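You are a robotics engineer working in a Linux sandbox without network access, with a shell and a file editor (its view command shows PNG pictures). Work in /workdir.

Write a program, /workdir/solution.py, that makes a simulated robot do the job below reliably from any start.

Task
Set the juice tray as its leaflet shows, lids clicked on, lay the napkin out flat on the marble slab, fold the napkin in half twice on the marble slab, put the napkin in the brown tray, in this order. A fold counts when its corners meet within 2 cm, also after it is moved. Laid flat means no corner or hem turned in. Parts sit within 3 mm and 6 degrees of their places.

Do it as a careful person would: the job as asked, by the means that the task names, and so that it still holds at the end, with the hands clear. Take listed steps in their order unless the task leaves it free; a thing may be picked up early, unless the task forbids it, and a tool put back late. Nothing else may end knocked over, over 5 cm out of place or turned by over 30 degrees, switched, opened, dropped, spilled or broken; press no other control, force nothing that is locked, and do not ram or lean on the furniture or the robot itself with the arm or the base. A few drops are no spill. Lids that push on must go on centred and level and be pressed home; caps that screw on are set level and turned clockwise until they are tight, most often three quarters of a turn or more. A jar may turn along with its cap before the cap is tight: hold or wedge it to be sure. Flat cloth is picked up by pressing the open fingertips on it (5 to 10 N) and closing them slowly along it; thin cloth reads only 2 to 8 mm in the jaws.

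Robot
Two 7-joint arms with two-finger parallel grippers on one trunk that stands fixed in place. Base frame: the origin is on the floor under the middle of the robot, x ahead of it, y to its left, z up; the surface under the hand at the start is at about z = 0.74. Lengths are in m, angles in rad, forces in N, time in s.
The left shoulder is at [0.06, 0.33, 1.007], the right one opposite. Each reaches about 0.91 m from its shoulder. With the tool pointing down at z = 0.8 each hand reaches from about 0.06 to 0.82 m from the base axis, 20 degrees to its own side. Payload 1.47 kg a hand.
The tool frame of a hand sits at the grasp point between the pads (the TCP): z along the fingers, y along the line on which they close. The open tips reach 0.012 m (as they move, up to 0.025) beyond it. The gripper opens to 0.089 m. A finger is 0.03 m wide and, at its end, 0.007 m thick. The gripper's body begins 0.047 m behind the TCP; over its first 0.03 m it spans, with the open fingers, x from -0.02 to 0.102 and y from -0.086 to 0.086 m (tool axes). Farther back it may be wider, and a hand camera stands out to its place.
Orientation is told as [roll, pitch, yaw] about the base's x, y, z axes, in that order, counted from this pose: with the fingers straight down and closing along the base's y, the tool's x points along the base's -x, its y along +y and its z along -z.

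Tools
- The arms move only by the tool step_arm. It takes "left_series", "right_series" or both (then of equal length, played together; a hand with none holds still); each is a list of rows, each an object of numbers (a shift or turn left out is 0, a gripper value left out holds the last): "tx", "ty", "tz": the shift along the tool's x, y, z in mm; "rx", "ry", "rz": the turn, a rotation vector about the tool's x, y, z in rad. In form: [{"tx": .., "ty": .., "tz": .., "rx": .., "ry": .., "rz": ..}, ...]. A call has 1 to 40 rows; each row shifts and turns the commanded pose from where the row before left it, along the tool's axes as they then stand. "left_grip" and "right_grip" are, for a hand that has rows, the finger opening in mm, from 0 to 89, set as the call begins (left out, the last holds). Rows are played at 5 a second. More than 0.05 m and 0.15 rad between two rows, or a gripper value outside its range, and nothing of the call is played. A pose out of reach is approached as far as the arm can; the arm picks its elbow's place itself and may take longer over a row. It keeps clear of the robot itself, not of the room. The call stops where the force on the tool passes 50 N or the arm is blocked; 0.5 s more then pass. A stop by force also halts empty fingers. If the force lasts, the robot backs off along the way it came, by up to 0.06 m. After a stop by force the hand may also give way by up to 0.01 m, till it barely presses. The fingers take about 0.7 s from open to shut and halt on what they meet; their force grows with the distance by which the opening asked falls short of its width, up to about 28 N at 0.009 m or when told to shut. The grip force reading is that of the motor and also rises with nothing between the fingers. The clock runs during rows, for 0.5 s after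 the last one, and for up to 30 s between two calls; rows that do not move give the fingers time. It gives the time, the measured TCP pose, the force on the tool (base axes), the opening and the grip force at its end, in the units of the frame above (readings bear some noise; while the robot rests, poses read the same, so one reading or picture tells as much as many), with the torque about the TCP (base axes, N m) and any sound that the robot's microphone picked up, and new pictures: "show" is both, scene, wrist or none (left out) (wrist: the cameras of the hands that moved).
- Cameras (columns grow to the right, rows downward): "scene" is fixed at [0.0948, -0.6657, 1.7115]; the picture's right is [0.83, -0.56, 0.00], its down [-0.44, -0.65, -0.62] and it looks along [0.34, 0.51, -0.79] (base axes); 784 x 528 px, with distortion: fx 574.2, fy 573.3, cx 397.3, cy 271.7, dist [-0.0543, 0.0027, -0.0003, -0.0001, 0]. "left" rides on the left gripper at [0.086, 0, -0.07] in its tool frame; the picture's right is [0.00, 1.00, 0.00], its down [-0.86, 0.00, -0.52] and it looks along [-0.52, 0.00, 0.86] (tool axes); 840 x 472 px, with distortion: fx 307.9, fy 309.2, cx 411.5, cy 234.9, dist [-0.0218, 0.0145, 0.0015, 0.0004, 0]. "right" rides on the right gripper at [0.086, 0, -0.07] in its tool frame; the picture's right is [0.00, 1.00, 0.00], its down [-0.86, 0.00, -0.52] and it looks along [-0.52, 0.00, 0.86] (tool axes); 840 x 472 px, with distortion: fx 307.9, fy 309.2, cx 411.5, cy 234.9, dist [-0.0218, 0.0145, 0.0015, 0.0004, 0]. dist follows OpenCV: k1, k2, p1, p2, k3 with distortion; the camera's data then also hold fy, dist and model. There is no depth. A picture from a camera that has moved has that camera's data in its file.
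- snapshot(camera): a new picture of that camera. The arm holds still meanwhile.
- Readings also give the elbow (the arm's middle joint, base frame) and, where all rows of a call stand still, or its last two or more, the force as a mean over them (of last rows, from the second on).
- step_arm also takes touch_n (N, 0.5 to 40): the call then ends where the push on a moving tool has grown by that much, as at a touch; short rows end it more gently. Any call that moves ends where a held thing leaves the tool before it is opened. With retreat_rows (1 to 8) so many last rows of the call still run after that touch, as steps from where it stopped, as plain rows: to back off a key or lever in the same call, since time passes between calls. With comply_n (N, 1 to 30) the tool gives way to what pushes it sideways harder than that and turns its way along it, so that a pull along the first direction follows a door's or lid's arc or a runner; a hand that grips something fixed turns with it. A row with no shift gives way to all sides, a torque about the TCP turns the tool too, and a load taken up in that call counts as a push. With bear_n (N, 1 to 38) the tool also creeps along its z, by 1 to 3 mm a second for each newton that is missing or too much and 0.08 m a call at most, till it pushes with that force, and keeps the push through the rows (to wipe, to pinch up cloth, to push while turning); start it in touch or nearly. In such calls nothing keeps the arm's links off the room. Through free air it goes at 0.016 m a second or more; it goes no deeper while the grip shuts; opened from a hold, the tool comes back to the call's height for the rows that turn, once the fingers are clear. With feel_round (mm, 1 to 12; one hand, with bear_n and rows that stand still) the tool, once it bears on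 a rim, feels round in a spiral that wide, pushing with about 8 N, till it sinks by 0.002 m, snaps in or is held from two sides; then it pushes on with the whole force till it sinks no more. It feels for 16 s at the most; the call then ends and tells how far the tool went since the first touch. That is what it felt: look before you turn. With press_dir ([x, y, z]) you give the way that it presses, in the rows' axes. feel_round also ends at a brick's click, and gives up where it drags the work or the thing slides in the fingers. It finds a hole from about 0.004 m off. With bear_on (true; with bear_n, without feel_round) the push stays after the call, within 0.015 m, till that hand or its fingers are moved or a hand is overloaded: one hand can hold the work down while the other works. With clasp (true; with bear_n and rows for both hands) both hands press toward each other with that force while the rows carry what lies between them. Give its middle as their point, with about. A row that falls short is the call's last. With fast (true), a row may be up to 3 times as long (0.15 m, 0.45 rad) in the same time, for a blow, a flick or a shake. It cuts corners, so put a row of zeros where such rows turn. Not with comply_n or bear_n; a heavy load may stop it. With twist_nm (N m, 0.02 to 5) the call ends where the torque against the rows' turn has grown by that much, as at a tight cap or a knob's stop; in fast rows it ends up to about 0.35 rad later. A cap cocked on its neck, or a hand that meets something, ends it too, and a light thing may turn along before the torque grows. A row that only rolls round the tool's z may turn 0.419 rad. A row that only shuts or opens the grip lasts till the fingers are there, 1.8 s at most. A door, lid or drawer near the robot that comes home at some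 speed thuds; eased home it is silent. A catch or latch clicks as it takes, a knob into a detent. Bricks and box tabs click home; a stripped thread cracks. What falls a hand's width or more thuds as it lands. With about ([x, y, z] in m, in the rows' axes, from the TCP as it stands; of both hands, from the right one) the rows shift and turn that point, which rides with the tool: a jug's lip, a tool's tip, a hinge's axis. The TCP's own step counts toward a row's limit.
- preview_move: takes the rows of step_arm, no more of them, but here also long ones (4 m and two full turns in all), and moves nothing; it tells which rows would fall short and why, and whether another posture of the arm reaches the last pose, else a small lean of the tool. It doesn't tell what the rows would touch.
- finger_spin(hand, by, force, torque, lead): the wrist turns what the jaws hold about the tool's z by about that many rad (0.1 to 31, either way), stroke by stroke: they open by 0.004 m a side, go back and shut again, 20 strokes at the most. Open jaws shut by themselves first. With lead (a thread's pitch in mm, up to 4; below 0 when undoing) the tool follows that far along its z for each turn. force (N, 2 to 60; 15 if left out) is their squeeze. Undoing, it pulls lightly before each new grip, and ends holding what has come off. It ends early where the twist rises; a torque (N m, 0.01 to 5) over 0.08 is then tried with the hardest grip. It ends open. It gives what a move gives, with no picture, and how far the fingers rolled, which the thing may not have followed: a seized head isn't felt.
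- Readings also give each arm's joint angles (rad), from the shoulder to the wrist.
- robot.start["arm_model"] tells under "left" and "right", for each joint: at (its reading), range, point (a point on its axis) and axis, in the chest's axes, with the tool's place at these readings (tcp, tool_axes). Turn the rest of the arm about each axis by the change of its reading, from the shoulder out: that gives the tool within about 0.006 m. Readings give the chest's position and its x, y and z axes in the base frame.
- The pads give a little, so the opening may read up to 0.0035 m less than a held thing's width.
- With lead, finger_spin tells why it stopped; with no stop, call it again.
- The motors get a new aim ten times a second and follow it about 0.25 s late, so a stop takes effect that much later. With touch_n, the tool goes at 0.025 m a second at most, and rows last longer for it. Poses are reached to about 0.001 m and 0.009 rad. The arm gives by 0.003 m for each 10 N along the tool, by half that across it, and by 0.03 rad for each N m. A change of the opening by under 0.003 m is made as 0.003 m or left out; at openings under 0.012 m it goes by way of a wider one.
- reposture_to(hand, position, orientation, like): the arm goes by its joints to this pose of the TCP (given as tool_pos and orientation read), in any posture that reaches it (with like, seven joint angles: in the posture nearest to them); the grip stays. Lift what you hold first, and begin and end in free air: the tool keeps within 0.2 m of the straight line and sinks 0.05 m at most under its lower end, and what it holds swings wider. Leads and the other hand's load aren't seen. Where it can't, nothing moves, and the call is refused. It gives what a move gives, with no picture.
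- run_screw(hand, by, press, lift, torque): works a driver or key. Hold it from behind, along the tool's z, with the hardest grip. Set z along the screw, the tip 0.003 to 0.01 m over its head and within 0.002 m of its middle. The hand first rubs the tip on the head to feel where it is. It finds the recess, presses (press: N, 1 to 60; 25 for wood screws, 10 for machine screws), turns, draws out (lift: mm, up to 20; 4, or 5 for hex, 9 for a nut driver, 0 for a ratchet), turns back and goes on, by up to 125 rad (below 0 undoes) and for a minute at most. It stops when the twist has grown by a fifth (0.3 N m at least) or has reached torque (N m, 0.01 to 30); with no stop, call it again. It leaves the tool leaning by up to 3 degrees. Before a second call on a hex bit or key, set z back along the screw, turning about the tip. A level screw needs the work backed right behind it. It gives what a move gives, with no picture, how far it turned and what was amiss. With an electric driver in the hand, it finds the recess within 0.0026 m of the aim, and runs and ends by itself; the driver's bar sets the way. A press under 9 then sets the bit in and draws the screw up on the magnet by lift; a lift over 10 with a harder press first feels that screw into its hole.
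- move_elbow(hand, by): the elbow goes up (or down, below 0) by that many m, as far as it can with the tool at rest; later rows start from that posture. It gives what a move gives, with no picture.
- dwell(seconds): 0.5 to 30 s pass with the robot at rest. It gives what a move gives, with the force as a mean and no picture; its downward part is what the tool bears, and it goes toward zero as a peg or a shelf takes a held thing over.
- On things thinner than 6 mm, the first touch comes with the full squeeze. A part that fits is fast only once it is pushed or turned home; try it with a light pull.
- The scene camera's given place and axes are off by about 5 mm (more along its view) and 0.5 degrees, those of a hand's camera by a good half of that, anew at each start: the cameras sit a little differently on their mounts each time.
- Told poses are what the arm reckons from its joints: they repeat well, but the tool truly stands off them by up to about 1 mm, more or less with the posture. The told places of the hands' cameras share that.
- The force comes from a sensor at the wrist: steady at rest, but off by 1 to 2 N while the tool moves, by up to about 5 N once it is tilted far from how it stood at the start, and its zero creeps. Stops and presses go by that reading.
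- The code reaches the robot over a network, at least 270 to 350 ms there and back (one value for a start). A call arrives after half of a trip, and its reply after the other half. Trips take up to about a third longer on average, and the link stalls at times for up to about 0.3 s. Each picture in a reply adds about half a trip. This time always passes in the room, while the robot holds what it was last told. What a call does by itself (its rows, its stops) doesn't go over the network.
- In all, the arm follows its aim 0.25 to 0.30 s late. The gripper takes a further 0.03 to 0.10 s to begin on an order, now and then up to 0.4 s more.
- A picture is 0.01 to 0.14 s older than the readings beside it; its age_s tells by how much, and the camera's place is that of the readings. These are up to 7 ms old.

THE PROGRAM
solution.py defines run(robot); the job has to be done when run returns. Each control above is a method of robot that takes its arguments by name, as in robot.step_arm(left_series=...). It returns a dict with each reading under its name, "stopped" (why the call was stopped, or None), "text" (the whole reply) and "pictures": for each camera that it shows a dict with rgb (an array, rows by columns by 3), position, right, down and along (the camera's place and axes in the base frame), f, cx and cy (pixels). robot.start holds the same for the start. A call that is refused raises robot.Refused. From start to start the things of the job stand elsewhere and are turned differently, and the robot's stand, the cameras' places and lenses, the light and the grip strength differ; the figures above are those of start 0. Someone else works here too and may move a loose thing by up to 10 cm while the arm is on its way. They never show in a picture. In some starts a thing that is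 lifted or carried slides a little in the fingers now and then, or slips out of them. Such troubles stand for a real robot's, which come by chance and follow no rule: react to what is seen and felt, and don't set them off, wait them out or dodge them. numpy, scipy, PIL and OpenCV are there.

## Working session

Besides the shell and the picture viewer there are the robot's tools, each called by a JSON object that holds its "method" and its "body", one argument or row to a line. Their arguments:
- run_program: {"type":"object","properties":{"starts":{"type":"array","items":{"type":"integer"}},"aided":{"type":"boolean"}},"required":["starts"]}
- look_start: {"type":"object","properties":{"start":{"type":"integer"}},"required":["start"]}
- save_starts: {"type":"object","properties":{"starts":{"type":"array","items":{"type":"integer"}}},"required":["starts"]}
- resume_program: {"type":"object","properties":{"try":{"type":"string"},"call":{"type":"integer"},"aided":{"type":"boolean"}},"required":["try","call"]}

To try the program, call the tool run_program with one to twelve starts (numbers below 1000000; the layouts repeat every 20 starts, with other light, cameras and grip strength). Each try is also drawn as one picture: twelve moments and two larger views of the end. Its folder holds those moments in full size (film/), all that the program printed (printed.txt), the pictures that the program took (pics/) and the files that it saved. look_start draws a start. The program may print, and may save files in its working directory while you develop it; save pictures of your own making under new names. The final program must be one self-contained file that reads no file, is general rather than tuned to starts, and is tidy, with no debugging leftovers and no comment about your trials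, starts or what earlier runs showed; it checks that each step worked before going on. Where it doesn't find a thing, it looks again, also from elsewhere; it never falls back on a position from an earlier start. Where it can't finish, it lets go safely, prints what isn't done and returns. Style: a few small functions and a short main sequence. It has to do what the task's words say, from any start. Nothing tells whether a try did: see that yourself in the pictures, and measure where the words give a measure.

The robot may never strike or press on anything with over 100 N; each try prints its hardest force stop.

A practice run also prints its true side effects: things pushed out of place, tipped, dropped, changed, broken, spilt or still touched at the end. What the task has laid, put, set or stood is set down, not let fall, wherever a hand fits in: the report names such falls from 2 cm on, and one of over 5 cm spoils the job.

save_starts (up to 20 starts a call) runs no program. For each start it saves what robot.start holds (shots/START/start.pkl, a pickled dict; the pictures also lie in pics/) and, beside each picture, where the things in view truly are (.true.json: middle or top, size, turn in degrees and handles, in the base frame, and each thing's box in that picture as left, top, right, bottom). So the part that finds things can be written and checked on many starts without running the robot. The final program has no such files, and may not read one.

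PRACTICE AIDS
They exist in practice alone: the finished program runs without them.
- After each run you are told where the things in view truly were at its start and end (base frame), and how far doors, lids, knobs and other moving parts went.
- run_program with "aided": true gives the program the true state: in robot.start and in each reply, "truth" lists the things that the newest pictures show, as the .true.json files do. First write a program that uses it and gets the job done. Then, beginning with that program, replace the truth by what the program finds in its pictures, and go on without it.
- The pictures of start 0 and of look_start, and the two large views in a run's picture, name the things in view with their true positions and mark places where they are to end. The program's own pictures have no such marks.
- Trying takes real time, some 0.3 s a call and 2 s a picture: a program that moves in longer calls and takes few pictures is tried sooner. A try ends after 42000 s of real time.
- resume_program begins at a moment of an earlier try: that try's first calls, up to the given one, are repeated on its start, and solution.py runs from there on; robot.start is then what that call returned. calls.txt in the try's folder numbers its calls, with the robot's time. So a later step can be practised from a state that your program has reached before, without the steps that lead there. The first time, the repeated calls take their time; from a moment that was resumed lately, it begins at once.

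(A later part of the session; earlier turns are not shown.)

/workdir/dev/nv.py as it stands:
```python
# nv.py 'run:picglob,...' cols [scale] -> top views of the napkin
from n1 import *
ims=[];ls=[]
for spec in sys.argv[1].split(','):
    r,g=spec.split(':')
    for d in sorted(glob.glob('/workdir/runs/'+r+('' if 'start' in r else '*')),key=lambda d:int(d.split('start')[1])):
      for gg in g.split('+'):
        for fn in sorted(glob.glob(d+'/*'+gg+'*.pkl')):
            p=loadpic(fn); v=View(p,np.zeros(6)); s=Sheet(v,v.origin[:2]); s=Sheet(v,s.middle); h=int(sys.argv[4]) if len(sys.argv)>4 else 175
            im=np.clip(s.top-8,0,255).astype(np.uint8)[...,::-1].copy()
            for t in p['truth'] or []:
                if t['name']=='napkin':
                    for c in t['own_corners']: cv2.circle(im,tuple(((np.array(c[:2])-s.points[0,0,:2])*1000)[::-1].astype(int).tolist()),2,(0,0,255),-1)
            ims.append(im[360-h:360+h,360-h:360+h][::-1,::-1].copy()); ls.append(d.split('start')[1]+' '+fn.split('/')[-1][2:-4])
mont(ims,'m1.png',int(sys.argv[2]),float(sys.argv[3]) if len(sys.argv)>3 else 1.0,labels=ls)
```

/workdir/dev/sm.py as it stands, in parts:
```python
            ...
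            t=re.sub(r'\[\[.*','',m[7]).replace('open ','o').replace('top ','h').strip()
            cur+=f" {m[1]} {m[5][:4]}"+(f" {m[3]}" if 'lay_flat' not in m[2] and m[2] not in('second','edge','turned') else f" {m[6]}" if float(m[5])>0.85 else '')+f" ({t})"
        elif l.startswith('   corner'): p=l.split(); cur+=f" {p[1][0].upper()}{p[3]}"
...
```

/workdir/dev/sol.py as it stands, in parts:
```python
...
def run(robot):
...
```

{"method": "run_program", "body": {
  "starts": [40,41,42,43,44,45,46,47,48,49,50,51],
  "aided": true
}}

```text
start 40: the program ran to its end; ended at 676 s after 312 calls; force stops 0; side effects: none; picture: runs/053_start40/film.png
truly, at the start (base frame, m): white spice shaker middle [0.586, -0.488, 0.767], turned -118.0 degrees; green juice cup middle [0.37, -0.088, 0.782], turned 124.0 degrees; steel straw middle [0.481, -0.467, 0.82], turned -89.0 degrees; orange juice cup middle [0.328, -0.184, 0.782], turned -84.0 degrees; steel straw middle [0.525, -0.466, 0.82], turned -89.0 degrees; green cup lid middle [0.36, -0.432, 0.754], turned -97.0 degrees; orange cup lid middle [0.386, -0.345, 0.754], turned 5.0 degrees; napkin middle [0.685, 0.177, 0.759], its own corners [[0.786, 0.207, 0.744], [0.773, 0.113, 0.741], [0.644, 0.035, 0.741], [0.612, 0.262, 0.741]], 40% lying open; marble slab top [0.465, 0.125, 0.74], turned -90.0 degrees; brown tray top [0.545, -0.185, 0.746], turned -90.0 degrees; steel straw holder middle [0.503, -0.467, 0.762], turned -89.0 degrees; black pulp beaker middle [0.355, -0.522, 0.767], turned -90.0 degrees; green pusher middle [0.52, -0.56, 0.781], turned -90.0 degrees; brown tray middle [0.545, -0.24, 0.751], turned -90.0 degrees; green froth sieve middle [0.44, -0.555, 0.752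], turned -90.0 degrees; clear shot beaker middle [0.355, -0.607, 0.767], turned -90.0 degrees
truly, at the end (base frame, m): white spice shaker middle [0.544, -0.343, 0.773], turned -125.0 degrees; green juice cup middle [0.61, -0.343, 0.788], turned 84.0 degrees; steel straw middle [0.478, -0.344, 0.822], turned -89.0 degrees; orange juice cup middle [0.479, -0.343, 0.788], turned 158.0 degrees; steel straw middle [0.61, -0.344, 0.822], turned -74.0 degrees; green cup lid middle [0.61, -0.343, 0.839], turned 11.0 degrees; orange cup lid middle [0.479, -0.343, 0.839], turned 159.0 degrees; napkin middle [0.543, -0.181, 0.75], its own corners [[0.48, -0.11, 0.749], [0.475, -0.124, 0.748], [0.482, -0.113, 0.747], [0.475, -0.13, 0.749]], 26% lying open; marble slab top [0.465, 0.125, 0.74], turned -90.0 degrees; brown tray top [0.545, -0.185, 0.746], turned -90.0 degrees; black pulp beaker middle [0.355, -0.522, 0.767], turned -90.0 degrees; clear shot beaker middle [0.355, -0.607, 0.767], turned -90.0 degrees; green froth sieve middle [0.44, -0.555, 0.752], turned -90.0 degrees; green pusher middle [0.52, -0.56, 0.781], turned -90.0 degrees; steel straw holder middle [0.503, -0.468, 0.762], turned -89.0 degrees; clear juicing bowl middle [0.38, -0.75, 0.767], turned -90.0 degrees
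The tray is set and the folded napkin lies in it.

start 41: the program ran to its end; ended at 669 s after 317 calls; force stops 0; side effects: none; picture: runs/053_start41/film.png
truly, at the start (base frame, m): white spice shaker middle [0.394, -0.28, 0.767], turned 161.0 degrees; green juice cup middle [0.38, 0.045, 0.782], turned -125.0 degrees; steel straw middle [0.456, -0.309, 0.82], turned -117.0 degrees; orange juice cup middle [0.398, -0.06, 0.782], turned -89.0 degrees; steel straw middle [0.496, -0.329, 0.82], turned -117.0 degrees; green cup lid middle [0.326, -0.241, 0.754], turned 178.0 degrees; orange cup lid middle [0.342, -0.15, 0.754], turned 62.0 degrees; napkin middle [0.705, 0.302, 0.756], its own corners [[0.777, 0.391, 0.746], [0.805, 0.328, 0.747], [0.748, 0.169, 0.741], [0.601, 0.333, 0.741]], 36% lying open; marble slab top [0.465, 0.275, 0.74], turned -90.0 degrees; brown tray top [0.545, -0.035, 0.746], turned -90.0 degrees; brown tray middle [0.545, -0.09, 0.751], turned -90.0 degrees; steel straw holder middle [0.476, -0.319, 0.762], turned -117.0 degrees; black pulp beaker middle [0.355, -0.372, 0.767], turned -90.0 degrees; green pusher middle [0.52, -0.41, 0.781], turned -90.0 degrees; green froth sieve middle [0.44, -0.405, 0.752], turned -90.0 degrees; clear shot beaker middle [0.355, -0.457, 0.767], turned -90.0 degrees
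truly, at the end (base frame, m): white spice shaker middle [0.545, -0.193, 0.773], turned -40.0 degrees; green juice cup middle [0.611, -0.192, 0.788], turned -159.0 degrees; steel straw middle [0.61, -0.192, 0.823], turned -106.0 degrees; orange juice cup middle [0.478, -0.193, 0.788], turned -133.0 degrees; steel straw middle [0.477, -0.193, 0.823], turned -83.0 degrees; green cup lid middle [0.611, -0.192, 0.839], turned 90.0 degrees; orange cup lid middle [0.478, -0.193, 0.839], turned -38.0 degrees; napkin middle [0.55, -0.033, 0.749], its own corners [[0.481, 0.027, 0.748], [0.481, 0.031, 0.747], [0.485, 0.032, 0.747], [0.486, 0.023, 0.75]], 27% lying open; marble slab top [0.465, 0.275, 0.74], turned -90.0 degrees; brown tray top [0.545, -0.035, 0.746], turned -90.0 degrees; clear shot beaker middle [0.355, -0.457, 0.767], turned -90.0 degrees; clear juicing bowl middle [0.38, -0.6, 0.767], turned -90.0 degrees; black pulp beaker middle [0.355, -0.372, 0.767], turned -90.0 degrees; orange shaft seal middle [0.455, -0.485, 0.746], turned -90.0 degrees; green froth sieve middle [0.44, -0.405, 0.752], turned -90.0 degrees; green pusher middle [0.52, -0.41, 0.781], turned -90.0 degrees
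The fingers lost the napkin or did not get it.
The tray is set and the folded napkin lies in it.

start 42: the program ran to its end; ended at 706 s after 338 calls; force stops 0; side effects: none; picture: runs/053_start42/film.png
truly, at the start (base frame, m): white spice shaker middle [0.531, -0.29, 0.767], turned -88.0 degrees; green juice cup middle [0.402, -0.131, 0.782], turned -83.0 degrees; steel straw middle [0.618, -0.294, 0.82], turned -103.0 degrees; orange juice cup middle [0.4, 0.089, 0.783], turned -121.0 degrees; steel straw middle [0.661, -0.303, 0.82], turned -103.0 degrees; green cup lid middle [0.428, -0.217, 0.754], turned -95.0 degrees; orange cup lid middle [0.401, -0.297, 0.754], turned 176.0 degrees; napkin middle [0.708, 0.332, 0.756], its own corners [[0.807, 0.376, 0.754], [0.805, 0.294, 0.744], [0.66, 0.182, 0.764], [0.615, 0.416, 0.741]], 44% lying open; marble slab top [0.515, 0.275, 0.74], turned -90.0 degrees; brown tray top [0.595, -0.035, 0.746], turned -90.0 degrees; clear juicing bowl middle [0.43, -0.6, 0.767], turned -90.0 degrees; white wiper cage middle [0.42, -0.755, 0.771], turned -70.0 degrees; clear shot beaker middle [0.405, -0.457, 0.767], turned -90.0 degrees; orange shaft seal middle [0.505, -0.485, 0.746], turned -90.0 degrees; black pulp beaker middle [0.405, -0.372, 0.767], turned -90.0 degrees; red juicer base middle [0.615, -0.635, 0.805], turned -90.0 degrees
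truly, at the end (base frame, m): white spice shaker middle [0.595, -0.193, 0.773], turned -169.0 degrees; green juice cup middle [0.661, -0.193, 0.788], turned -95.0 degrees; steel straw middle [0.529, -0.193, 0.823], turned -63.0 degrees; orange juice cup middle [0.529, -0.192, 0.788], turned -156.0 degrees; steel straw middle [0.662, -0.194, 0.823], turned -90.0 degrees; green cup lid middle [0.661, -0.193, 0.839], turned 128.0 degrees; orange cup lid middle [0.529, -0.192, 0.839], turned 104.0 degrees; napkin middle [0.597, -0.031, 0.749], its own corners [[0.527, 0.031, 0.748], [0.531, 0.031, 0.747], [0.532, 0.032, 0.747], [0.53, 0.028, 0.749]], 26% lying open; marble slab top [0.515, 0.275, 0.74], turned -90.0 degrees; brown tray top [0.595, -0.035, 0.746], turned -90.0 degrees; clear shot beaker middle [0.405, -0.457, 0.767], turned -90.0 degrees; clear juicing bowl middle [0.43, -0.6, 0.767], turned -90.0 degrees; black pulp beaker middle [0.405, -0.372, 0.767], turned -90.0 degrees; orange shaft seal middle [0.505, -0.485, 0.746], turned -90.0 degrees; green froth sieve middle [0.49, -0.405, 0.752], turned -90.0 degrees; green pusher middle [0.57, -0.41, 0.781], turned -90.0 degrees
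The fingers lost the napkin or did not get it.
The tray is set and the folded napkin lies in it.

start 43: the program ran to its end; ended at 680 s after 298 calls; force stops 0; side effects: none; picture: runs/053_start43/film.png
truly, at the start (base frame, m): white spice shaker middle [0.444, -0.357, 0.767], turned -85.0 degrees; green juice cup middle [0.329, 0.044, 0.783], turned 0.0 degrees; steel straw middle [0.551, -0.393, 0.82], turned -77.0 degrees; orange juice cup middle [0.312, -0.068, 0.782], turned 84.0 degrees; steel straw middle [0.594, -0.383, 0.82], turned -77.0 degrees; green cup lid middle [0.319, -0.308, 0.754], turned 128.0 degrees; orange cup lid middle [0.317, -0.189, 0.754], turned -129.0 degrees; napkin middle [0.658, 0.247, 0.754], its own corners [[0.72, 0.298, 0.768], [0.772, 0.245, 0.742], [0.665, 0.106, 0.776], [0.551, 0.286, 0.749]], 39% lying open; marble slab top [0.415, 0.225, 0.74], turned -90.0 degrees; brown tray top [0.495, -0.085, 0.746], turned -90.0 degrees; brown tray middle [0.495, -0.14, 0.751], turned -90.0 degrees; steel straw holder middle [0.573, -0.388, 0.762], turned -77.0 degrees; green pusher middle [0.47, -0.46, 0.781], turned -90.0 degrees; red feed hopper middle [0.565, -0.475, 0.76], turned -90.0 degrees; leaflet middle [0.754, -0.033, 0.873], turned -89.0 degrees; green froth sieve middle [0.39, -0.455, 0.752], turned -90.0 degrees
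truly, at the end (base frame, m): white spice shaker middle [0.494, -0.242, 0.773], turned 30.0 degrees; green juice cup middle [0.56, -0.243, 0.788], turned -37.0 degrees; steel straw middle [0.559, -0.243, 0.822], turned -58.0 degrees; orange juice cup middle [0.429, -0.243, 0.788], turned 39.0 degrees; steel straw middle [0.428, -0.244, 0.822], turned -108.0 degrees; green cup lid middle [0.56, -0.243, 0.839], turned -115.0 degrees; orange cup lid middle [0.429, -0.243, 0.839], turned 109.0 degrees; napkin middle [0.492, -0.079, 0.749], its own corners [[0.425, -0.017, 0.748], [0.423, -0.017, 0.747], [0.425, -0.016, 0.747], [0.428, -0.021, 0.749]], 27% lying open; marble slab top [0.415, 0.225, 0.74], turned -90.0 degrees; brown tray top [0.495, -0.085, 0.746], turned -90.0 degrees; clear shot beaker middle [0.305, -0.507, 0.767], turned -90.0 degrees; black pulp beaker middle [0.305, -0.422, 0.767], turned -90.0 degrees; green froth sieve middle [0.39, -0.455, 0.752], turned -90.0 degrees; orange shaft seal middle [0.405, -0.535, 0.746], turned -90.0 degrees; green pusher middle [0.47, -0.46, 0.781], turned -90.0 degrees; clear juicing bowl middle [0.33, -0.65, 0.767], turned -90.0 degrees
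The tray is set and the folded napkin lies in it.

start 44: the program ran to its end; ended at 787 s after 379 calls; force stops 0; side effects: none; picture: runs/053_start44/film.png
truly, at the start (base frame, m): white spice shaker middle [0.335, -0.13, 0.767], turned -156.0 degrees; green juice cup middle [0.336, 0.022, 0.782], turned 125.0 degrees; steel straw middle [0.505, -0.371, 0.82], turned -63.0 degrees; orange juice cup middle [0.308, -0.255, 0.782], turned 179.0 degrees; steel straw middle [0.544, -0.351, 0.82], turned -63.0 degrees; green cup lid middle [0.352, -0.345, 0.754], turned -109.0 degrees; orange cup lid middle [0.385, -0.253, 0.754], turned -102.0 degrees; napkin middle [0.6, 0.241, 0.759], its own corners [[0.69, 0.269, 0.758], [0.707, 0.205, 0.741], [0.58, 0.111, 0.756], [0.558, 0.313, 0.761]], 34% lying open; marble slab top [0.465, 0.225, 0.74], turned -90.0 degrees; brown tray top [0.545, -0.085, 0.746], turned -90.0 degrees; brown tray middle [0.545, -0.14, 0.751], turned -90.0 degrees; steel straw holder middle [0.525, -0.361, 0.762], turned -63.0 degrees; black pulp beaker middle [0.355, -0.422, 0.767], turned -90.0 degrees; green pusher middle [0.52, -0.46, 0.781], turned -90.0 degrees; green froth sieve middle [0.44, -0.455, 0.752], turned -90.0 degrees; clear shot beaker middle [0.355, -0.507, 0.767], turned -90.0 degrees
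truly, at the end (base frame, m): white spice shaker middle [0.545, -0.242, 0.773], turned 170.0 degrees; green juice cup middle [0.61, -0.241, 0.788], turned 85.0 degrees; steel straw middle [0.61, -0.241, 0.822], turned -47.0 degrees; orange juice cup middle [0.479, -0.24, 0.788], turned 176.0 degrees; steel straw middle [0.478, -0.241, 0.822], turned -70.0 degrees; green cup lid middle [0.61, -0.241, 0.839], turned -11.0 degrees; orange cup lid middle [0.479, -0.24, 0.839], turned 111.0 degrees; napkin middle [0.543, -0.077, 0.749], its own corners [[0.477, -0.013, 0.747], [0.474, -0.019, 0.751], [0.474, -0.017, 0.75], [0.473, -0.016, 0.75]], 27% lying open; marble slab top [0.465, 0.225, 0.74], turned -90.0 degrees; brown tray top [0.545, -0.084, 0.746], turned -90.0 degrees; clear shot beaker middle [0.355, -0.507, 0.767], turned -90.0 degrees; black pulp beaker middle [0.355, -0.422, 0.767], turned -90.0 degrees; clear juicing bowl middle [0.38, -0.65, 0.767], turned -90.0 degrees; green froth sieve middle [0.44, -0.455, 0.752], turned -90.0 degrees; orange shaft seal middle [0.455, -0.535, 0.746], turned -90.0 degrees; green pusher middle [0.52, -0.46, 0.781], turned -90.0 degrees
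The tray is set and the folded napkin lies in it.

start 45: the program ran to its end; ended at 670 s after 313 calls; force stops 0; side effects: none; picture: runs/053_start45/film.png
truly, at the start (base frame, m): white spice shaker middle [0.465, -0.314, 0.767], turned 37.0 degrees; green juice cup middle [0.388, 0.086, 0.783], turned -8.0 degrees; steel straw middle [0.527, -0.324, 0.82], turned -87.0 degrees; orange juice cup middle [0.345, -0.016, 0.782], turned 60.0 degrees; steel straw middle [0.571, -0.321, 0.82], turned -87.0 degrees; green cup lid middle [0.356, -0.298, 0.754], turned 89.0 degrees; orange cup lid middle [0.373, -0.116, 0.754], turned -103.0 degrees; napkin middle [0.665, 0.306, 0.759], its own corners [[0.735, 0.372, 0.741], [0.776, 0.311, 0.741], [0.656, 0.164, 0.776], [0.558, 0.367, 0.741]], 39% lying open; marble slab top [0.465, 0.275, 0.74], turned -90.0 degrees; brown tray top [0.545, -0.035, 0.746], turned -90.0 degrees; brown tray middle [0.545, -0.09, 0.751], turned -90.0 degrees; steel straw holder middle [0.549, -0.322, 0.762], turned -87.0 degrees; black pulp beaker middle [0.355, -0.372, 0.767], turned -90.0 degrees; green pusher middle [0.52, -0.41, 0.781], turned -90.0 degrees; green froth sieve middle [0.44, -0.405, 0.752], turned -90.0 degrees; clear shot beaker middle [0.355, -0.457, 0.767], turned -90.0 degrees
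truly, at the end (base frame, m): white spice shaker middle [0.544, -0.192, 0.773], turned -113.0 degrees; green juice cup middle [0.61, -0.193, 0.788], turned -176.0 degrees; steel straw middle [0.477, -0.193, 0.823], turned -75.0 degrees; orange juice cup middle [0.478, -0.193, 0.788], turned 34.0 degrees; orange cup lid middle [0.478, -0.193, 0.839], turned 169.0 degrees; napkin middle [0.543, -0.03, 0.749], its own corners [[0.474, 0.034, 0.748], [0.474, 0.032, 0.747], [0.477, 0.034, 0.747], [0.48, 0.026, 0.749]], 26% lying open; marble slab top [0.465, 0.275, 0.74], turned -90.0 degrees; brown tray top [0.545, -0.035, 0.746], turned -90.0 degrees; clear shot beaker middle [0.355, -0.457, 0.767], turned -90.0 degrees; clear juicing bowl middle [0.38, -0.6, 0.767], turned -90.0 degrees; black pulp beaker middle [0.355, -0.372, 0.767], turned -90.0 degrees; orange shaft seal middle [0.455, -0.485, 0.746], turned -90.0 degrees; green froth sieve middle [0.44, -0.405, 0.752], turned -90.0 degrees; green pusher middle [0.52, -0.41, 0.781], turned -90.0 degrees; white wiper cage middle [0.37, -0.755, 0.771], turned -70.0 degrees; red juicer base middle [0.565, -0.635, 0.805], turned -90.0 degrees
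The tray is set and the folded napkin lies in it.

start 46: the program ran to its end; ended at 640 s after 308 calls; force stops 0; side effects: none; picture: runs/053_start46/film.png
truly, at the start (base frame, m): white spice shaker middle [0.387, -0.349, 0.767], turned -137.0 degrees; green juice cup middle [0.298, 0.041, 0.783], turned 108.0 degrees; steel straw middle [0.494, -0.344, 0.82], turned -109.0 degrees; orange juice cup middle [0.289, -0.081, 0.782], turned -117.0 degrees; steel straw middle [0.536, -0.358, 0.82], turned -109.0 degrees; green cup lid middle [0.294, -0.329, 0.754], turned -140.0 degrees; orange cup lid middle [0.327, -0.218, 0.754], turned 178.0 degrees; napkin middle [0.586, 0.253, 0.759], its own corners [[0.686, 0.294, 0.741], [0.66, 0.211, 0.741], [0.531, 0.123, 0.742], [0.516, 0.345, 0.741]], 35% lying open; marble slab top [0.415, 0.225, 0.74], turned -90.0 degrees; brown tray top [0.495, -0.085, 0.746], turned -90.0 degrees; steel straw holder middle [0.515, -0.351, 0.762], turned -109.0 degrees; leaflet middle [0.763, -0.162, 0.873], turned -101.0 degrees; red feed hopper middle [0.565, -0.475, 0.76], turned -90.0 degrees; green pusher middle [0.47, -0.46, 0.781], turned -90.0 degrees; brown tray middle [0.495, -0.14, 0.751], turned -90.0 degrees; green froth sieve middle [0.39, -0.455, 0.752], turned -90.0 degrees
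truly, at the end (base frame, m): white spice shaker middle [0.494, -0.242, 0.773], turned 149.0 degrees; green juice cup middle [0.56, -0.241, 0.788], turned 58.0 degrees; steel straw middle [0.561, -0.241, 0.822], turned -96.0 degrees; orange juice cup middle [0.428, -0.24, 0.788], turned -91.0 degrees; steel straw middle [0.428, -0.24, 0.822], turned -77.0 degrees; green cup lid middle [0.56, -0.241, 0.839], turned 3.0 degrees; orange cup lid middle [0.428, -0.24, 0.839], turned 64.0 degrees; napkin middle [0.494, -0.078, 0.749], its own corners [[0.428, -0.012, 0.748], [0.425, -0.018, 0.747], [0.427, -0.015, 0.747], [0.433, -0.018, 0.749]], 27% lying open; marble slab top [0.415, 0.225, 0.74], turned -90.0 degrees; brown tray top [0.495, -0.085, 0.746], turned -90.0 degrees; clear shot beaker middle [0.305, -0.507, 0.767], turned -90.0 degrees; black pulp beaker middle [0.305, -0.422, 0.767], turned -90.0 degrees; green froth sieve middle [0.39, -0.455, 0.752], turned -90.0 degrees; orange shaft seal middle [0.405, -0.535, 0.746], turned -90.0 degrees; green pusher middle [0.47, -0.46, 0.781], turned -90.0 degrees; clear juicing bowl middle [0.33, -0.65, 0.767], turned -90.0 degrees
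The tray is set and the folded napkin lies in it.

start 47: the program ran to its end; ended at 760 s after 376 calls; force stops 0; side effects: none; picture: runs/053_start47/film.png
truly, at the start (base frame, m): white spice shaker middle [0.487, -0.423, 0.767], turned 169.0 degrees; green juice cup middle [0.209, -0.042, 0.782], turned 42.0 degrees; steel straw middle [0.387, -0.398, 0.82], turned -82.0 degrees; orange juice cup middle [0.252, -0.136, 0.782], turned -69.0 degrees; steel straw middle [0.431, -0.392, 0.82], turned -82.0 degrees; green cup lid middle [0.287, -0.329, 0.754], turned -74.0 degrees; orange cup lid middle [0.235, -0.245, 0.754], turned -88.0 degrees; napkin middle [0.519, 0.201, 0.755], its own corners [[0.593, 0.254, 0.757], [0.625, 0.206, 0.741], [0.556, 0.066, 0.747], [0.391, 0.229, 0.741]], 41% lying open; marble slab top [0.365, 0.175, 0.74], turned -90.0 degrees; brown tray top [0.445, -0.135, 0.746], turned -90.0 degrees; steel straw holder middle [0.409, -0.395, 0.762], turned -82.0 degrees; brown tray middle [0.445, -0.19, 0.751], turned -90.0 degrees; green pusher middle [0.42, -0.51, 0.781], turned -90.0 degrees; green froth sieve middle [0.34, -0.505, 0.752], turned -90.0 degrees; black pulp beaker middle [0.255, -0.472, 0.767], turned -90.0 degrees; leaflet middle [0.707, -0.221, 0.873], turned -83.0 degrees
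truly, at the end (base frame, m): white spice shaker middle [0.443, -0.29, 0.773], turned -114.0 degrees; green juice cup middle [0.509, -0.29, 0.788], turned -15.0 degrees; steel straw middle [0.508, -0.29, 0.822], turned -66.0 degrees; orange juice cup middle [0.376, -0.29, 0.788], turned -62.0 degrees; steel straw middle [0.375, -0.29, 0.823], turned -88.0 degrees; green cup lid middle [0.509, -0.29, 0.839], turned -73.0 degrees; orange cup lid middle [0.376, -0.29, 0.839], turned -110.0 degrees; napkin middle [0.359, 0.376, 0.742], its own corners [[0.294, 0.442, 0.741], [0.292, 0.438, 0.739], [0.296, 0.438, 0.734], [0.297, 0.438, 0.747]], 27% lying open; marble slab top [0.365, 0.175, 0.74], turned -90.0 degrees; brown tray top [0.444, -0.134, 0.746], turned -90.0 degrees; green pusher middle [0.42, -0.51, 0.781], turned -90.0 degrees; green froth sieve middle [0.34, -0.505, 0.752], turned -90.0 degrees; clear shot beaker middle [0.255, -0.557, 0.767], turned -90.0 degrees; black pulp beaker middle [0.255, -0.472, 0.767], turned -90.0 degrees; orange shaft seal middle [0.355, -0.585, 0.746], turned -90.0 degrees; steel straw holder middle [0.409, -0.395, 0.762], turned -82.0 degrees
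Not finished: the napkin is not folded and in the tray; the steps after that are not done either.

start 48: the program ran to its end; ended at 650 s after 309 calls; force stops 0; side effects: none; picture: runs/053_start48/film.png
truly, at the start (base frame, m): white spice shaker middle [0.615, -0.302, 0.767], turned -12.0 degrees; green juice cup middle [0.361, -0.009, 0.782], turned 137.0 degrees; steel straw middle [0.512, -0.303, 0.82], turned -102.0 degrees; orange juice cup middle [0.327, -0.109, 0.782], turned -176.0 degrees; steel straw middle [0.555, -0.312, 0.82], turned -102.0 degrees; green cup lid middle [0.323, -0.262, 0.754], turned 59.0 degrees; orange cup lid middle [0.434, -0.326, 0.754], turned -9.0 degrees; napkin middle [0.651, 0.337, 0.755], its own corners [[0.705, 0.415, 0.751], [0.761, 0.356, 0.741], [0.705, 0.202, 0.741], [0.531, 0.348, 0.741]], 41% lying open; marble slab top [0.465, 0.275, 0.74], turned -90.0 degrees; brown tray top [0.545, -0.035, 0.746], turned -90.0 degrees; black pulp beaker middle [0.355, -0.372, 0.767], turned -90.0 degrees; steel straw holder middle [0.534, -0.308, 0.762], turned -102.0 degrees; green pusher middle [0.52, -0.41, 0.781], turned -90.0 degrees; green froth sieve middle [0.44, -0.405, 0.752], turned -90.0 degrees; brown tray middle [0.545, -0.09, 0.751], turned -90.0 degrees; clear shot beaker middle [0.355, -0.457, 0.767], turned -90.0 degrees
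truly, at the end (base frame, m): white spice shaker middle [0.544, -0.193, 0.773], turned 30.0 degrees; green juice cup middle [0.61, -0.193, 0.788], turned 104.0 degrees; steel straw middle [0.478, -0.194, 0.823], turned -89.0 degrees; orange juice cup middle [0.479, -0.194, 0.788], turned -162.0 degrees; steel straw middle [0.61, -0.195, 0.823], turned -90.0 degrees; green cup lid middle [0.61, -0.193, 0.839], turned 108.0 degrees; orange cup lid middle [0.479, -0.194, 0.839], turned 129.0 degrees; napkin middle [0.546, -0.031, 0.749], its own corners [[0.479, 0.034, 0.749], [0.479, 0.032, 0.747], [0.484, 0.031, 0.747], [0.481, 0.03, 0.75]], 26% lying open; marble slab top [0.465, 0.275, 0.74], turned -90.0 degrees; brown tray top [0.545, -0.035, 0.746], turned -90.0 degrees; clear shot beaker middle [0.355, -0.457, 0.767], turned -90.0 degrees; clear juicing bowl middle [0.38, -0.6, 0.767], turned -90.0 degrees; black pulp beaker middle [0.355, -0.372, 0.767], turned -90.0 degrees; orange shaft seal middle [0.455, -0.485, 0.746], turned -90.0 degrees; green froth sieve middle [0.44, -0.405, 0.752], turned -90.0 degrees; green pusher middle [0.52, -0.41, 0.781], turned -90.0 degrees
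The tray is set and the folded napkin lies in it.

start 49: the program ran to its end; ended at 659 s after 312 calls; force stops 0; side effects: none; picture: runs/053_start49/film.png
truly, at the start (base frame, m): white spice shaker middle [0.299, -0.192, 0.767], turned -48.0 degrees; green juice cup middle [0.357, 0.044, 0.783], turned 18.0 degrees; steel straw middle [0.559, -0.375, 0.82], turned -76.0 degrees; orange juice cup middle [0.331, -0.077, 0.782], turned -60.0 degrees; steel straw middle [0.602, -0.364, 0.82], turned -76.0 degrees; green cup lid middle [0.387, -0.289, 0.754], turned -159.0 degrees; orange cup lid middle [0.374, -0.182, 0.754], turned -102.0 degrees; napkin middle [0.702, 0.231, 0.756], its own corners [[0.776, 0.314, 0.741], [0.8, 0.232, 0.741], [0.72, 0.097, 0.747], [0.593, 0.261, 0.742]], 33% lying open; marble slab top [0.465, 0.225, 0.74], turned -90.0 degrees; brown tray top [0.545, -0.085, 0.746], turned -90.0 degrees; brown tray middle [0.545, -0.14, 0.751], turned -90.0 degrees; black pulp beaker middle [0.355, -0.422, 0.767], turned -90.0 degrees; steel straw holder middle [0.581, -0.369, 0.762], turned -76.0 degrees; green pusher middle [0.52, -0.46, 0.781], turned -90.0 degrees; green froth sieve middle [0.44, -0.455, 0.752], turned -90.0 degrees; clear shot beaker middle [0.355, -0.507, 0.767], turned -90.0 degrees
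truly, at the end (base frame, m): white spice shaker middle [0.545, -0.242, 0.773], turned -61.0 degrees; green juice cup middle [0.61, -0.241, 0.788], turned -169.0 degrees; steel straw middle [0.478, -0.242, 0.822], turned -89.0 degrees; orange juice cup middle [0.478, -0.243, 0.788], turned -91.0 degrees; orange cup lid middle [0.478, -0.243, 0.839], turned 157.0 degrees; napkin middle [0.549, -0.08, 0.749], its own corners [[0.479, -0.02, 0.748], [0.482, -0.017, 0.748], [0.483, -0.014, 0.747], [0.481, -0.031, 0.749]], 26% lying open; marble slab top [0.465, 0.225, 0.74], turned -90.0 degrees; brown tray top [0.545, -0.085, 0.746], turned -90.0 degrees; clear shot beaker middle [0.355, -0.507, 0.767], turned -90.0 degrees; black pulp beaker middle [0.355, -0.422, 0.767], turned -90.0 degrees; clear juicing bowl middle [0.38, -0.65, 0.767], turned -90.0 degrees; green froth sieve middle [0.44, -0.455, 0.752], turned -90.0 degrees; orange shaft seal middle [0.455, -0.535, 0.746], turned -90.0 degrees; green pusher middle [0.52, -0.46, 0.781], turned -90.0 degrees; red feed hopper middle [0.615, -0.475, 0.76], turned -90.0 degrees; steel straw holder middle [0.58, -0.369, 0.762], turned -76.0 degrees
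The tray is set and the folded napkin lies in it.

start 50: the program ran to its end; ended at 619 s after 293 calls; force stops 0; side effects: none; picture: runs/053_start50/film.png
truly, at the start (base frame, m): white spice shaker middle [0.614, -0.407, 0.767], turned -146.0 degrees; green juice cup middle [0.427, -0.007, 0.783], turned -180.0 degrees; steel straw middle [0.504, -0.43, 0.82], turned -72.0 degrees; orange juice cup middle [0.336, -0.054, 0.782], turned 54.0 degrees; steel straw middle [0.546, -0.416, 0.82], turned -72.0 degrees; green cup lid middle [0.423, -0.333, 0.754], turned -64.0 degrees; orange cup lid middle [0.404, -0.236, 0.754], turned -113.0 degrees; napkin middle [0.723, 0.229, 0.756], its own corners [[0.825, 0.267, 0.741], [0.819, 0.181, 0.742], [0.633, 0.101, 0.769], [0.68, 0.334, 0.741]], 40% lying open; marble slab top [0.515, 0.175, 0.74], turned -90.0 degrees; brown tray top [0.595, -0.135, 0.746], turned -90.0 degrees; brown tray middle [0.595, -0.19, 0.751], turned -90.0 degrees; steel straw holder middle [0.525, -0.423, 0.762], turned -72.0 degrees; black pulp beaker middle [0.405, -0.472, 0.767], turned -90.0 degrees; green pusher middle [0.57, -0.51, 0.781], turned -90.0 degrees; green froth sieve middle [0.49, -0.505, 0.752], turned -90.0 degrees; clear shot beaker middle [0.405, -0.557, 0.767], turned -90.0 degrees
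truly, at the end (base frame, m): white spice shaker middle [0.594, -0.291, 0.773], turned 173.0 degrees; green juice cup middle [0.662, -0.29, 0.788], turned 144.0 degrees; steel straw middle [0.527, -0.29, 0.822], turned -92.0 degrees; orange juice cup middle [0.528, -0.291, 0.788], turned 13.0 degrees; steel straw middle [0.661, -0.29, 0.823], turned -58.0 degrees; green cup lid middle [0.662, -0.29, 0.839], turned 75.0 degrees; orange cup lid middle [0.528, -0.291, 0.839], turned 146.0 degrees; napkin middle [0.6, -0.128, 0.749], its own corners [[0.531, -0.065, 0.748], [0.529, -0.069, 0.747], [0.53, -0.066, 0.747], [0.534, -0.075, 0.749]], 27% lying open; marble slab top [0.515, 0.175, 0.74], turned -90.0 degrees; clear shot beaker middle [0.405, -0.557, 0.767], turned -90.0 degrees; black pulp beaker middle [0.405, -0.472, 0.767], turned -90.0 degrees; green froth sieve middle [0.49, -0.505, 0.752], turned -90.0 degrees; orange shaft seal middle [0.505, -0.585, 0.746], turned -90.0 degrees; clear juicing bowl middle [0.43, -0.7, 0.767], turned -90.0 degrees; green pusher middle [0.57, -0.51, 0.781], turned -90.0 degrees; steel straw holder middle [0.525, -0.423, 0.762], turned -72.0 degrees
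The tray is set and the folded napkin lies in it.

start 51: the program ran to its end; ended at 627 s after 294 calls; force stops 0; side effects: none; picture: runs/053_start51/film.png
truly, at the start (base frame, m): white spice shaker middle [0.728, -0.39, 0.767], turned -52.0 degrees; green juice cup middle [0.361, -0.05, 0.782], turned -85.0 degrees; steel straw middle [0.497, -0.417, 0.82], turned -94.0 degrees; orange juice cup middle [0.378, -0.154, 0.782], turned 97.0 degrees; steel straw middle [0.541, -0.419, 0.82], turned -94.0 degrees; green cup lid middle [0.378, -0.333, 0.754], turned 15.0 degrees; orange cup lid middle [0.353, -0.236, 0.754], turned 167.0 degrees; napkin middle [0.641, 0.227, 0.759], its own corners [[0.735, 0.262, 0.742], [0.711, 0.163, 0.741], [0.564, 0.111, 0.784], [0.581, 0.319, 0.741]], 38% lying open; marble slab top [0.465, 0.175, 0.74], turned -90.0 degrees; brown tray top [0.545, -0.135, 0.746], turned -90.0 degrees; steel straw holder middle [0.519, -0.418, 0.762], turned -94.0 degrees; black pulp beaker middle [0.355, -0.472, 0.767], turned -90.0 degrees; green pusher middle [0.52, -0.51, 0.781], turned -90.0 degrees; green froth sieve middle [0.44, -0.505, 0.752], turned -90.0 degrees; brown tray middle [0.545, -0.19, 0.751], turned -90.0 degrees; clear shot beaker middle [0.355, -0.557, 0.767], turned -90.0 degrees
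truly, at the end (base frame, m): white spice shaker middle [0.544, -0.291, 0.773], turned 92.0 degrees; green juice cup middle [0.611, -0.29, 0.788], turned -121.0 degrees; orange juice cup middle [0.479, -0.29, 0.788], turned 37.0 degrees; steel straw middle [0.479, -0.29, 0.822], turned -85.0 degrees; orange cup lid middle [0.479, -0.29, 0.839], turned 67.0 degrees; napkin middle [0.551, -0.13, 0.75], its own corners [[0.483, -0.063, 0.748], [0.488, -0.064, 0.747], [0.492, -0.061, 0.747], [0.491, -0.075, 0.75]], 26% lying open; marble slab top [0.465, 0.175, 0.74], turned -90.0 degrees; brown tray top [0.545, -0.134, 0.746], turned -90.0 degrees; clear shot beaker middle [0.355, -0.557, 0.767], turned -90.0 degrees; black pulp beaker middle [0.355, -0.472, 0.767], turned -90.0 degrees; green froth sieve middle [0.44, -0.505, 0.752], turned -90.0 degrees; orange shaft seal middle [0.455, -0.585, 0.746], turned -90.0 degrees; green pusher middle [0.52, -0.51, 0.781], turned -90.0 degrees; clear juicing bowl middle [0.38, -0.7, 0.767], turned -90.0 degrees; steel straw holder middle [0.519, -0.418, 0.762], turned -94.0 degrees; red feed hopper middle [0.615, -0.525, 0.76], turned -90.0 degrees
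The tray is set and the folded napkin lies in it.
```

```bash
cd /workdir; python dev/sm.py 053 -n 14 | sed 's/lay_flat//; s/ p[0-9]* \([01]\.[0-9]*\) (o/ (o/g; s/scoop l://; s/ \[ *-*[0-9.]* *-*[0-9.]* *-*[0-9.]* *\]//; s/ p[0-9]* / /g' | cut -c1-150
```

```text
== 40  (o0.4 h61)
  L0.2 (o0.62 h63) R0.12 hang 2.3/2.1 (o0.84 h24)
  0.96 [270,267,264,259] (o0.98 h8)
 fold_once 0.49 [136,282] (o0.52 h14 gaps [15,16])
 slide_strip 0.48 [135,280] (o0.52 h13 gaps [16,16])
 fold_again w2.1,g28 0.25 [142,140] (o0.26 h25 gap 20)
 slide_packet 0.24 [141,136] (o0.27 h25 gap 19)
 put_in_tray w3.1,g28 0.25 [143,143] (o0.26 h30 gap 21)
== 41  (o0.36 h64)
  L0.17 SLIP (o0.35 h64)
  turn -0.15 (o0.68 h34) L0.11 (o0.8 h56) R0.04 hang 2.0/2.0 0.92 [264,253,266,257] (o0.94 h14)
  0.97 [268,267,267,265] (o0.99 h9)
 fold_once 0.49 [137,281] (o0.52 h16 gaps [7,8])
 slide_strip 0.48 [137,280] (o0.51 h15 gaps [7,7])
 fold_again w2.0,g28 0.24 [140,135] (o0.27 h16 gap 9)
 slide_packet 0.23 [140,132] (o0.26 h14 gap 14)
 put_in_tray w3.2,g29 0.25 [144,141] (o0.27 h22 gap 10)
== 42  (o0.44 h57)
  L0.24 (o0.71 h55) R0.35 SLIP (o0.73 h36)
  (o0.83 h36)
  turn -1.21 0.92 [252,256,266,259] (o0.95 h12) L0.34 (o0.87 h55) R0.23 hang 2.0/2.0 0.92 [266,247,266,255] (o0.95 h15)
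  0.96 [265,266,267,266] (o0.99 h9)
 fold_once 0.49 [137,279] (o0.52 h15 gaps [4,7])
 slide_strip 0.48 [137,270] (o0.51 h13 gaps [4,7])
 fold_again w2.0,g28 0.25 [141,139] (o0.26 h16 gap 6)
 slide_packet 0.24 [140,137] (o0.26 h15 gap 10)
 put_in_tray w3.2,g28 0.25 [141,141] (o0.26 h22 gap 5)
== 43  (o0.39 h46)
  L0.15 (o0.83 h57) R0.05 hang 2.0/2.0 0.94 [264,255,267,259] (o0.96 h12)
  0.97 [268,269,267,265] (o1.0 h8)
 fold_once 0.49 [137,278] (o0.51 h16 gaps [5,8])
 slide_strip 0.48 [137,269] (o0.51 h11 gaps [5,7])
 fold_again w2.3,g22 0.24 [140,137] (o0.27 h16 gap 7)
 slide_packet 0.23 [140,134] (o0.26 h15 gap 10)
 put_in_tray w3.1,g23 0.25 [143,140] (o0.27 h21 gap 7)
== 44  (o0.34 h56)
  L0.93 (o0.77 h63) R0.1 hang 2.1/2.5 (o0.73 h41)
  (o0.8 h30)
  turn -2.95 (o0.79 h37) L0.12 (o0.71 h56) R0.06 hang 2.1/2.1 0.88 [260,243,266,247] (o0.92 h16)
  0.96 [267,266,266,261] (o0.98 h12)
 fold_once 0.48 [135,279] (o0.53 h16 gaps [3,14])
 slide_strip 0.48 [136,278] (o0.49 h13 gaps [5,13])
 fold_again w2.1,g28 0.24 [141,137] (o0.26 h17 gap 6)
 slide_packet 0.23 [140,134] (o0.25 h16 gap 11)
 put_in_tray w3.2,g28 0.25 [144,141] (o0.27 h22 gap 8)
== 45  (o0.39 h66)
  L0.31 (o0.7 h57) R0.06 hang 1.9/1.9 0.95 [265,259,266,259] (o0.98 h12)
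  0.98 [270,268,266,265] (o0.99 h8)
 fold_once 0.5 [138,281] (o0.53 h13 gaps [4,9])
 slide_strip 0.48 [138,271] (o0.51 h7 gaps [5,9])
 fold_again w1.9,g28 0.25 [140,139] (o0.27 h17 gap 9)
 slide_packet 0.24 [140,135] (o0.26 h17 gap 12)
 put_in_tray w3.0,g28 0.25 [143,139] (o0.26 h22 gap 10)
== 46  (o0.35 h67)
  L0.16 (o0.73 h52) R0.07 hang 1.9/1.9 0.90 [265,260,257,253] (o0.93 h21)
  0.96 [268,268,266,262] (o0.99 h8)
 fold_once 0.49 [136,280] (o0.49 h15 gaps [8,9])
 slide_strip 0.49 [136,279] (o0.52 h15 gaps [9,9])
 fold_again w1.9,g28 0.25 [140,139] (o0.27 h16 gap 14)
 slide_packet 0.24 [140,136] (o0.26 h16 gap 14)
 put_in_tray w3.1,g28 0.25 [143,141] (o0.27 h22 gap 8)
== 47  (o0.41 h50)
  L0.09 (o0.68 h62) R0.08 hang 1.7/2.0 (o0.82 h19)
  0.94 [267,264,266,265] (o0.98 h9)
  0.95 [268,264,267,266] (o0.97 h9)
  0.95 [266,264,266,268] (o0.98 h7)
  0.95 [268,266,265,268] (o0.96 h7)
  0.95 [268,263,266,267] (o0.99 h7)
  turn 0.06 0.95 [267,261,266,266] (o0.97 h8) L0.08 (o0.89 h56) R0.04 hang 2.0/2.0 0.93 [268,253,266,256] (o0.97 h14)
  0.96 [270,264,265,266] (o0.99 h8)
 fold_once 0.49 [136,279] (o0.5 h15 gaps [6,6])
 slide_strip 0.48 [137,271] (o0.51 h6 gaps [6,6])
 fold_again w2.0,g28 0.24 [139,136] (o0.27 h15 gap 7)
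 slide_packet 0.24 [139,135] (o0.27 h15 gap 13)    raise Trouble("the napkin is not folded and in the tray") <run_path>.Trouble: the napkin is not fol
== 48  (o0.41 h50)
  L0.26 (o0.72 h59) R0.19 hang 2.0/2.0 0.91 [263,261,254,254] (o0.95 h24)
  0.97 [267,266,267,267] (o0.99 h8)
 fold_once 0.49 [137,281] (o0.52 h15 gaps [7,7])
 slide_strip 0.48 [137,271] (o0.5 h15 gaps [7,7])
 fold_again w2.0,g26 0.25 [141,138] (o0.25 h16 gap 8)
 slide_packet 0.24 [140,137] (o0.25 h15 gap 8)
 put_in_tray w3.3,g26 0.25 [141,140] (o0.26 h21 gap 6)
== 49  (o0.33 h63)
  L0.25 (o0.82 h54) R0.07 hang 2.0/2.0 0.93 [264,257,264,256] (o0.96 h11)
  0.96 [268,266,264,263] (o0.98 h8)
 fold_once 0.49 [137,279] (o0.53 h15 gaps [8,9])
 slide_strip 0.48 [136,270] (o0.51 h13 gaps [7,9])
 fold_again w2.0,g28 0.24 [139,136] (o0.27 h16 gap 9)
 slide_packet 0.23 [139,135] (o0.26 h14 gap 11)
 put_in_tray w3.1,g28 0.25 [143,142] (o0.26 h23 gap 17)
== 50  (o0.4 h60)
  L0.09 (o0.72 h58) R0.05 hang 2.0/2.0 0.94 [264,257,264,259] (o0.97 h12)
  0.97 [268,269,264,266] (o1.0 h7)
 fold_once 0.49 [136,280] (o0.52 h12 gaps [5,8])
 slide_strip 0.47 [136,269] (o0.51 h12 gaps [6,8])
 fold_again w2.0,g28 0.24 [139,137] (o0.27 h17 gap 8)
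 slide_packet 0.24 [140,135] (o0.27 h18 gap 11)
 put_in_tray w3.2,g28 0.25 [143,140] (o0.27 h23 gap 10)
== 51  (o0.38 h61)
  L0.13 (o0.72 h66) R0.06 hang 2.1/2.1 0.87 [265,263,242,216] (o0.9 h26)
  0.96 [270,266,260,265] (o0.99 h9)
 fold_once 0.49 [137,282] (o0.52 h17 gaps [9,16])
 slide_strip 0.48 [136,282] (o0.48 h16 gaps [9,15])
 fold_again w2.1,g28 0.25 [141,139] (o0.27 h18 gap 13)
 slide_packet 0.24 [139,139] (o0.27 h15 gap 12)
 put_in_tray w3.3,g28 0.25 [140,144] (o0.26 h36 gap 15)
```

```bash
cd /workdir
for s in 40 44 51 47; do ls runs/053_start$s/*.pkl | sed 's/.*\/p//; s/.pkl//' | grep -E "lay_flat|fold|slide|put" | tr '\n' ' '; echo; done; cd dev; python - <<'E'
import glob,subprocess
spec=[]
for s in (40,44,51,47):
    f=[x.split('/')[-1][:-4] for x in sorted(glob.glob(f'/workdir/runs/053_start{s}/*.pkl'))]
    lf=[x for x in f if 'lay_flat' in x]; 
    pick=[lf[-1] if s!=47 else lf[3],[x for x in f if 'fold_once' in x][0],[x for x in f if 'fold_again' in x][0]]
    spec.append(f'053_start{s}:'+'+'.join(pick))
subprocess.run(['python','nv.py',','.join(spec),'3','1.15','165'])
E
```

```text
052_l_lay_flat 053_l_lay_flat 054_l_fold_once 055_l_slide_strip 056_l_fold_again 057_l_slide_packet 058_r_put_in_tray 
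047_l_lay_flat 048_l_lay_flat 049_l_lay_flat 052_l_lay_flat 053_l_lay_flat 054_l_fold_once 055_l_slide_strip 056_l_fold_again 057_l_slide_packet 058_r_put_in_tray 
046_l_lay_flat 047_l_lay_flat 048_l_lay_flat 049_l_fold_once 050_l_slide_strip 051_l_fold_again 052_l_slide_packet 053_r_put_in_tray 
047_l_lay_flat 048_l_lay_flat 049_l_lay_flat 050_l_lay_flat 051_l_lay_flat 052_l_lay_flat 055_l_lay_flat 056_l_lay_flat 057_l_fold_once 058_l_slide_strip 059_l_fold_again 060_l_slide_packet 
```

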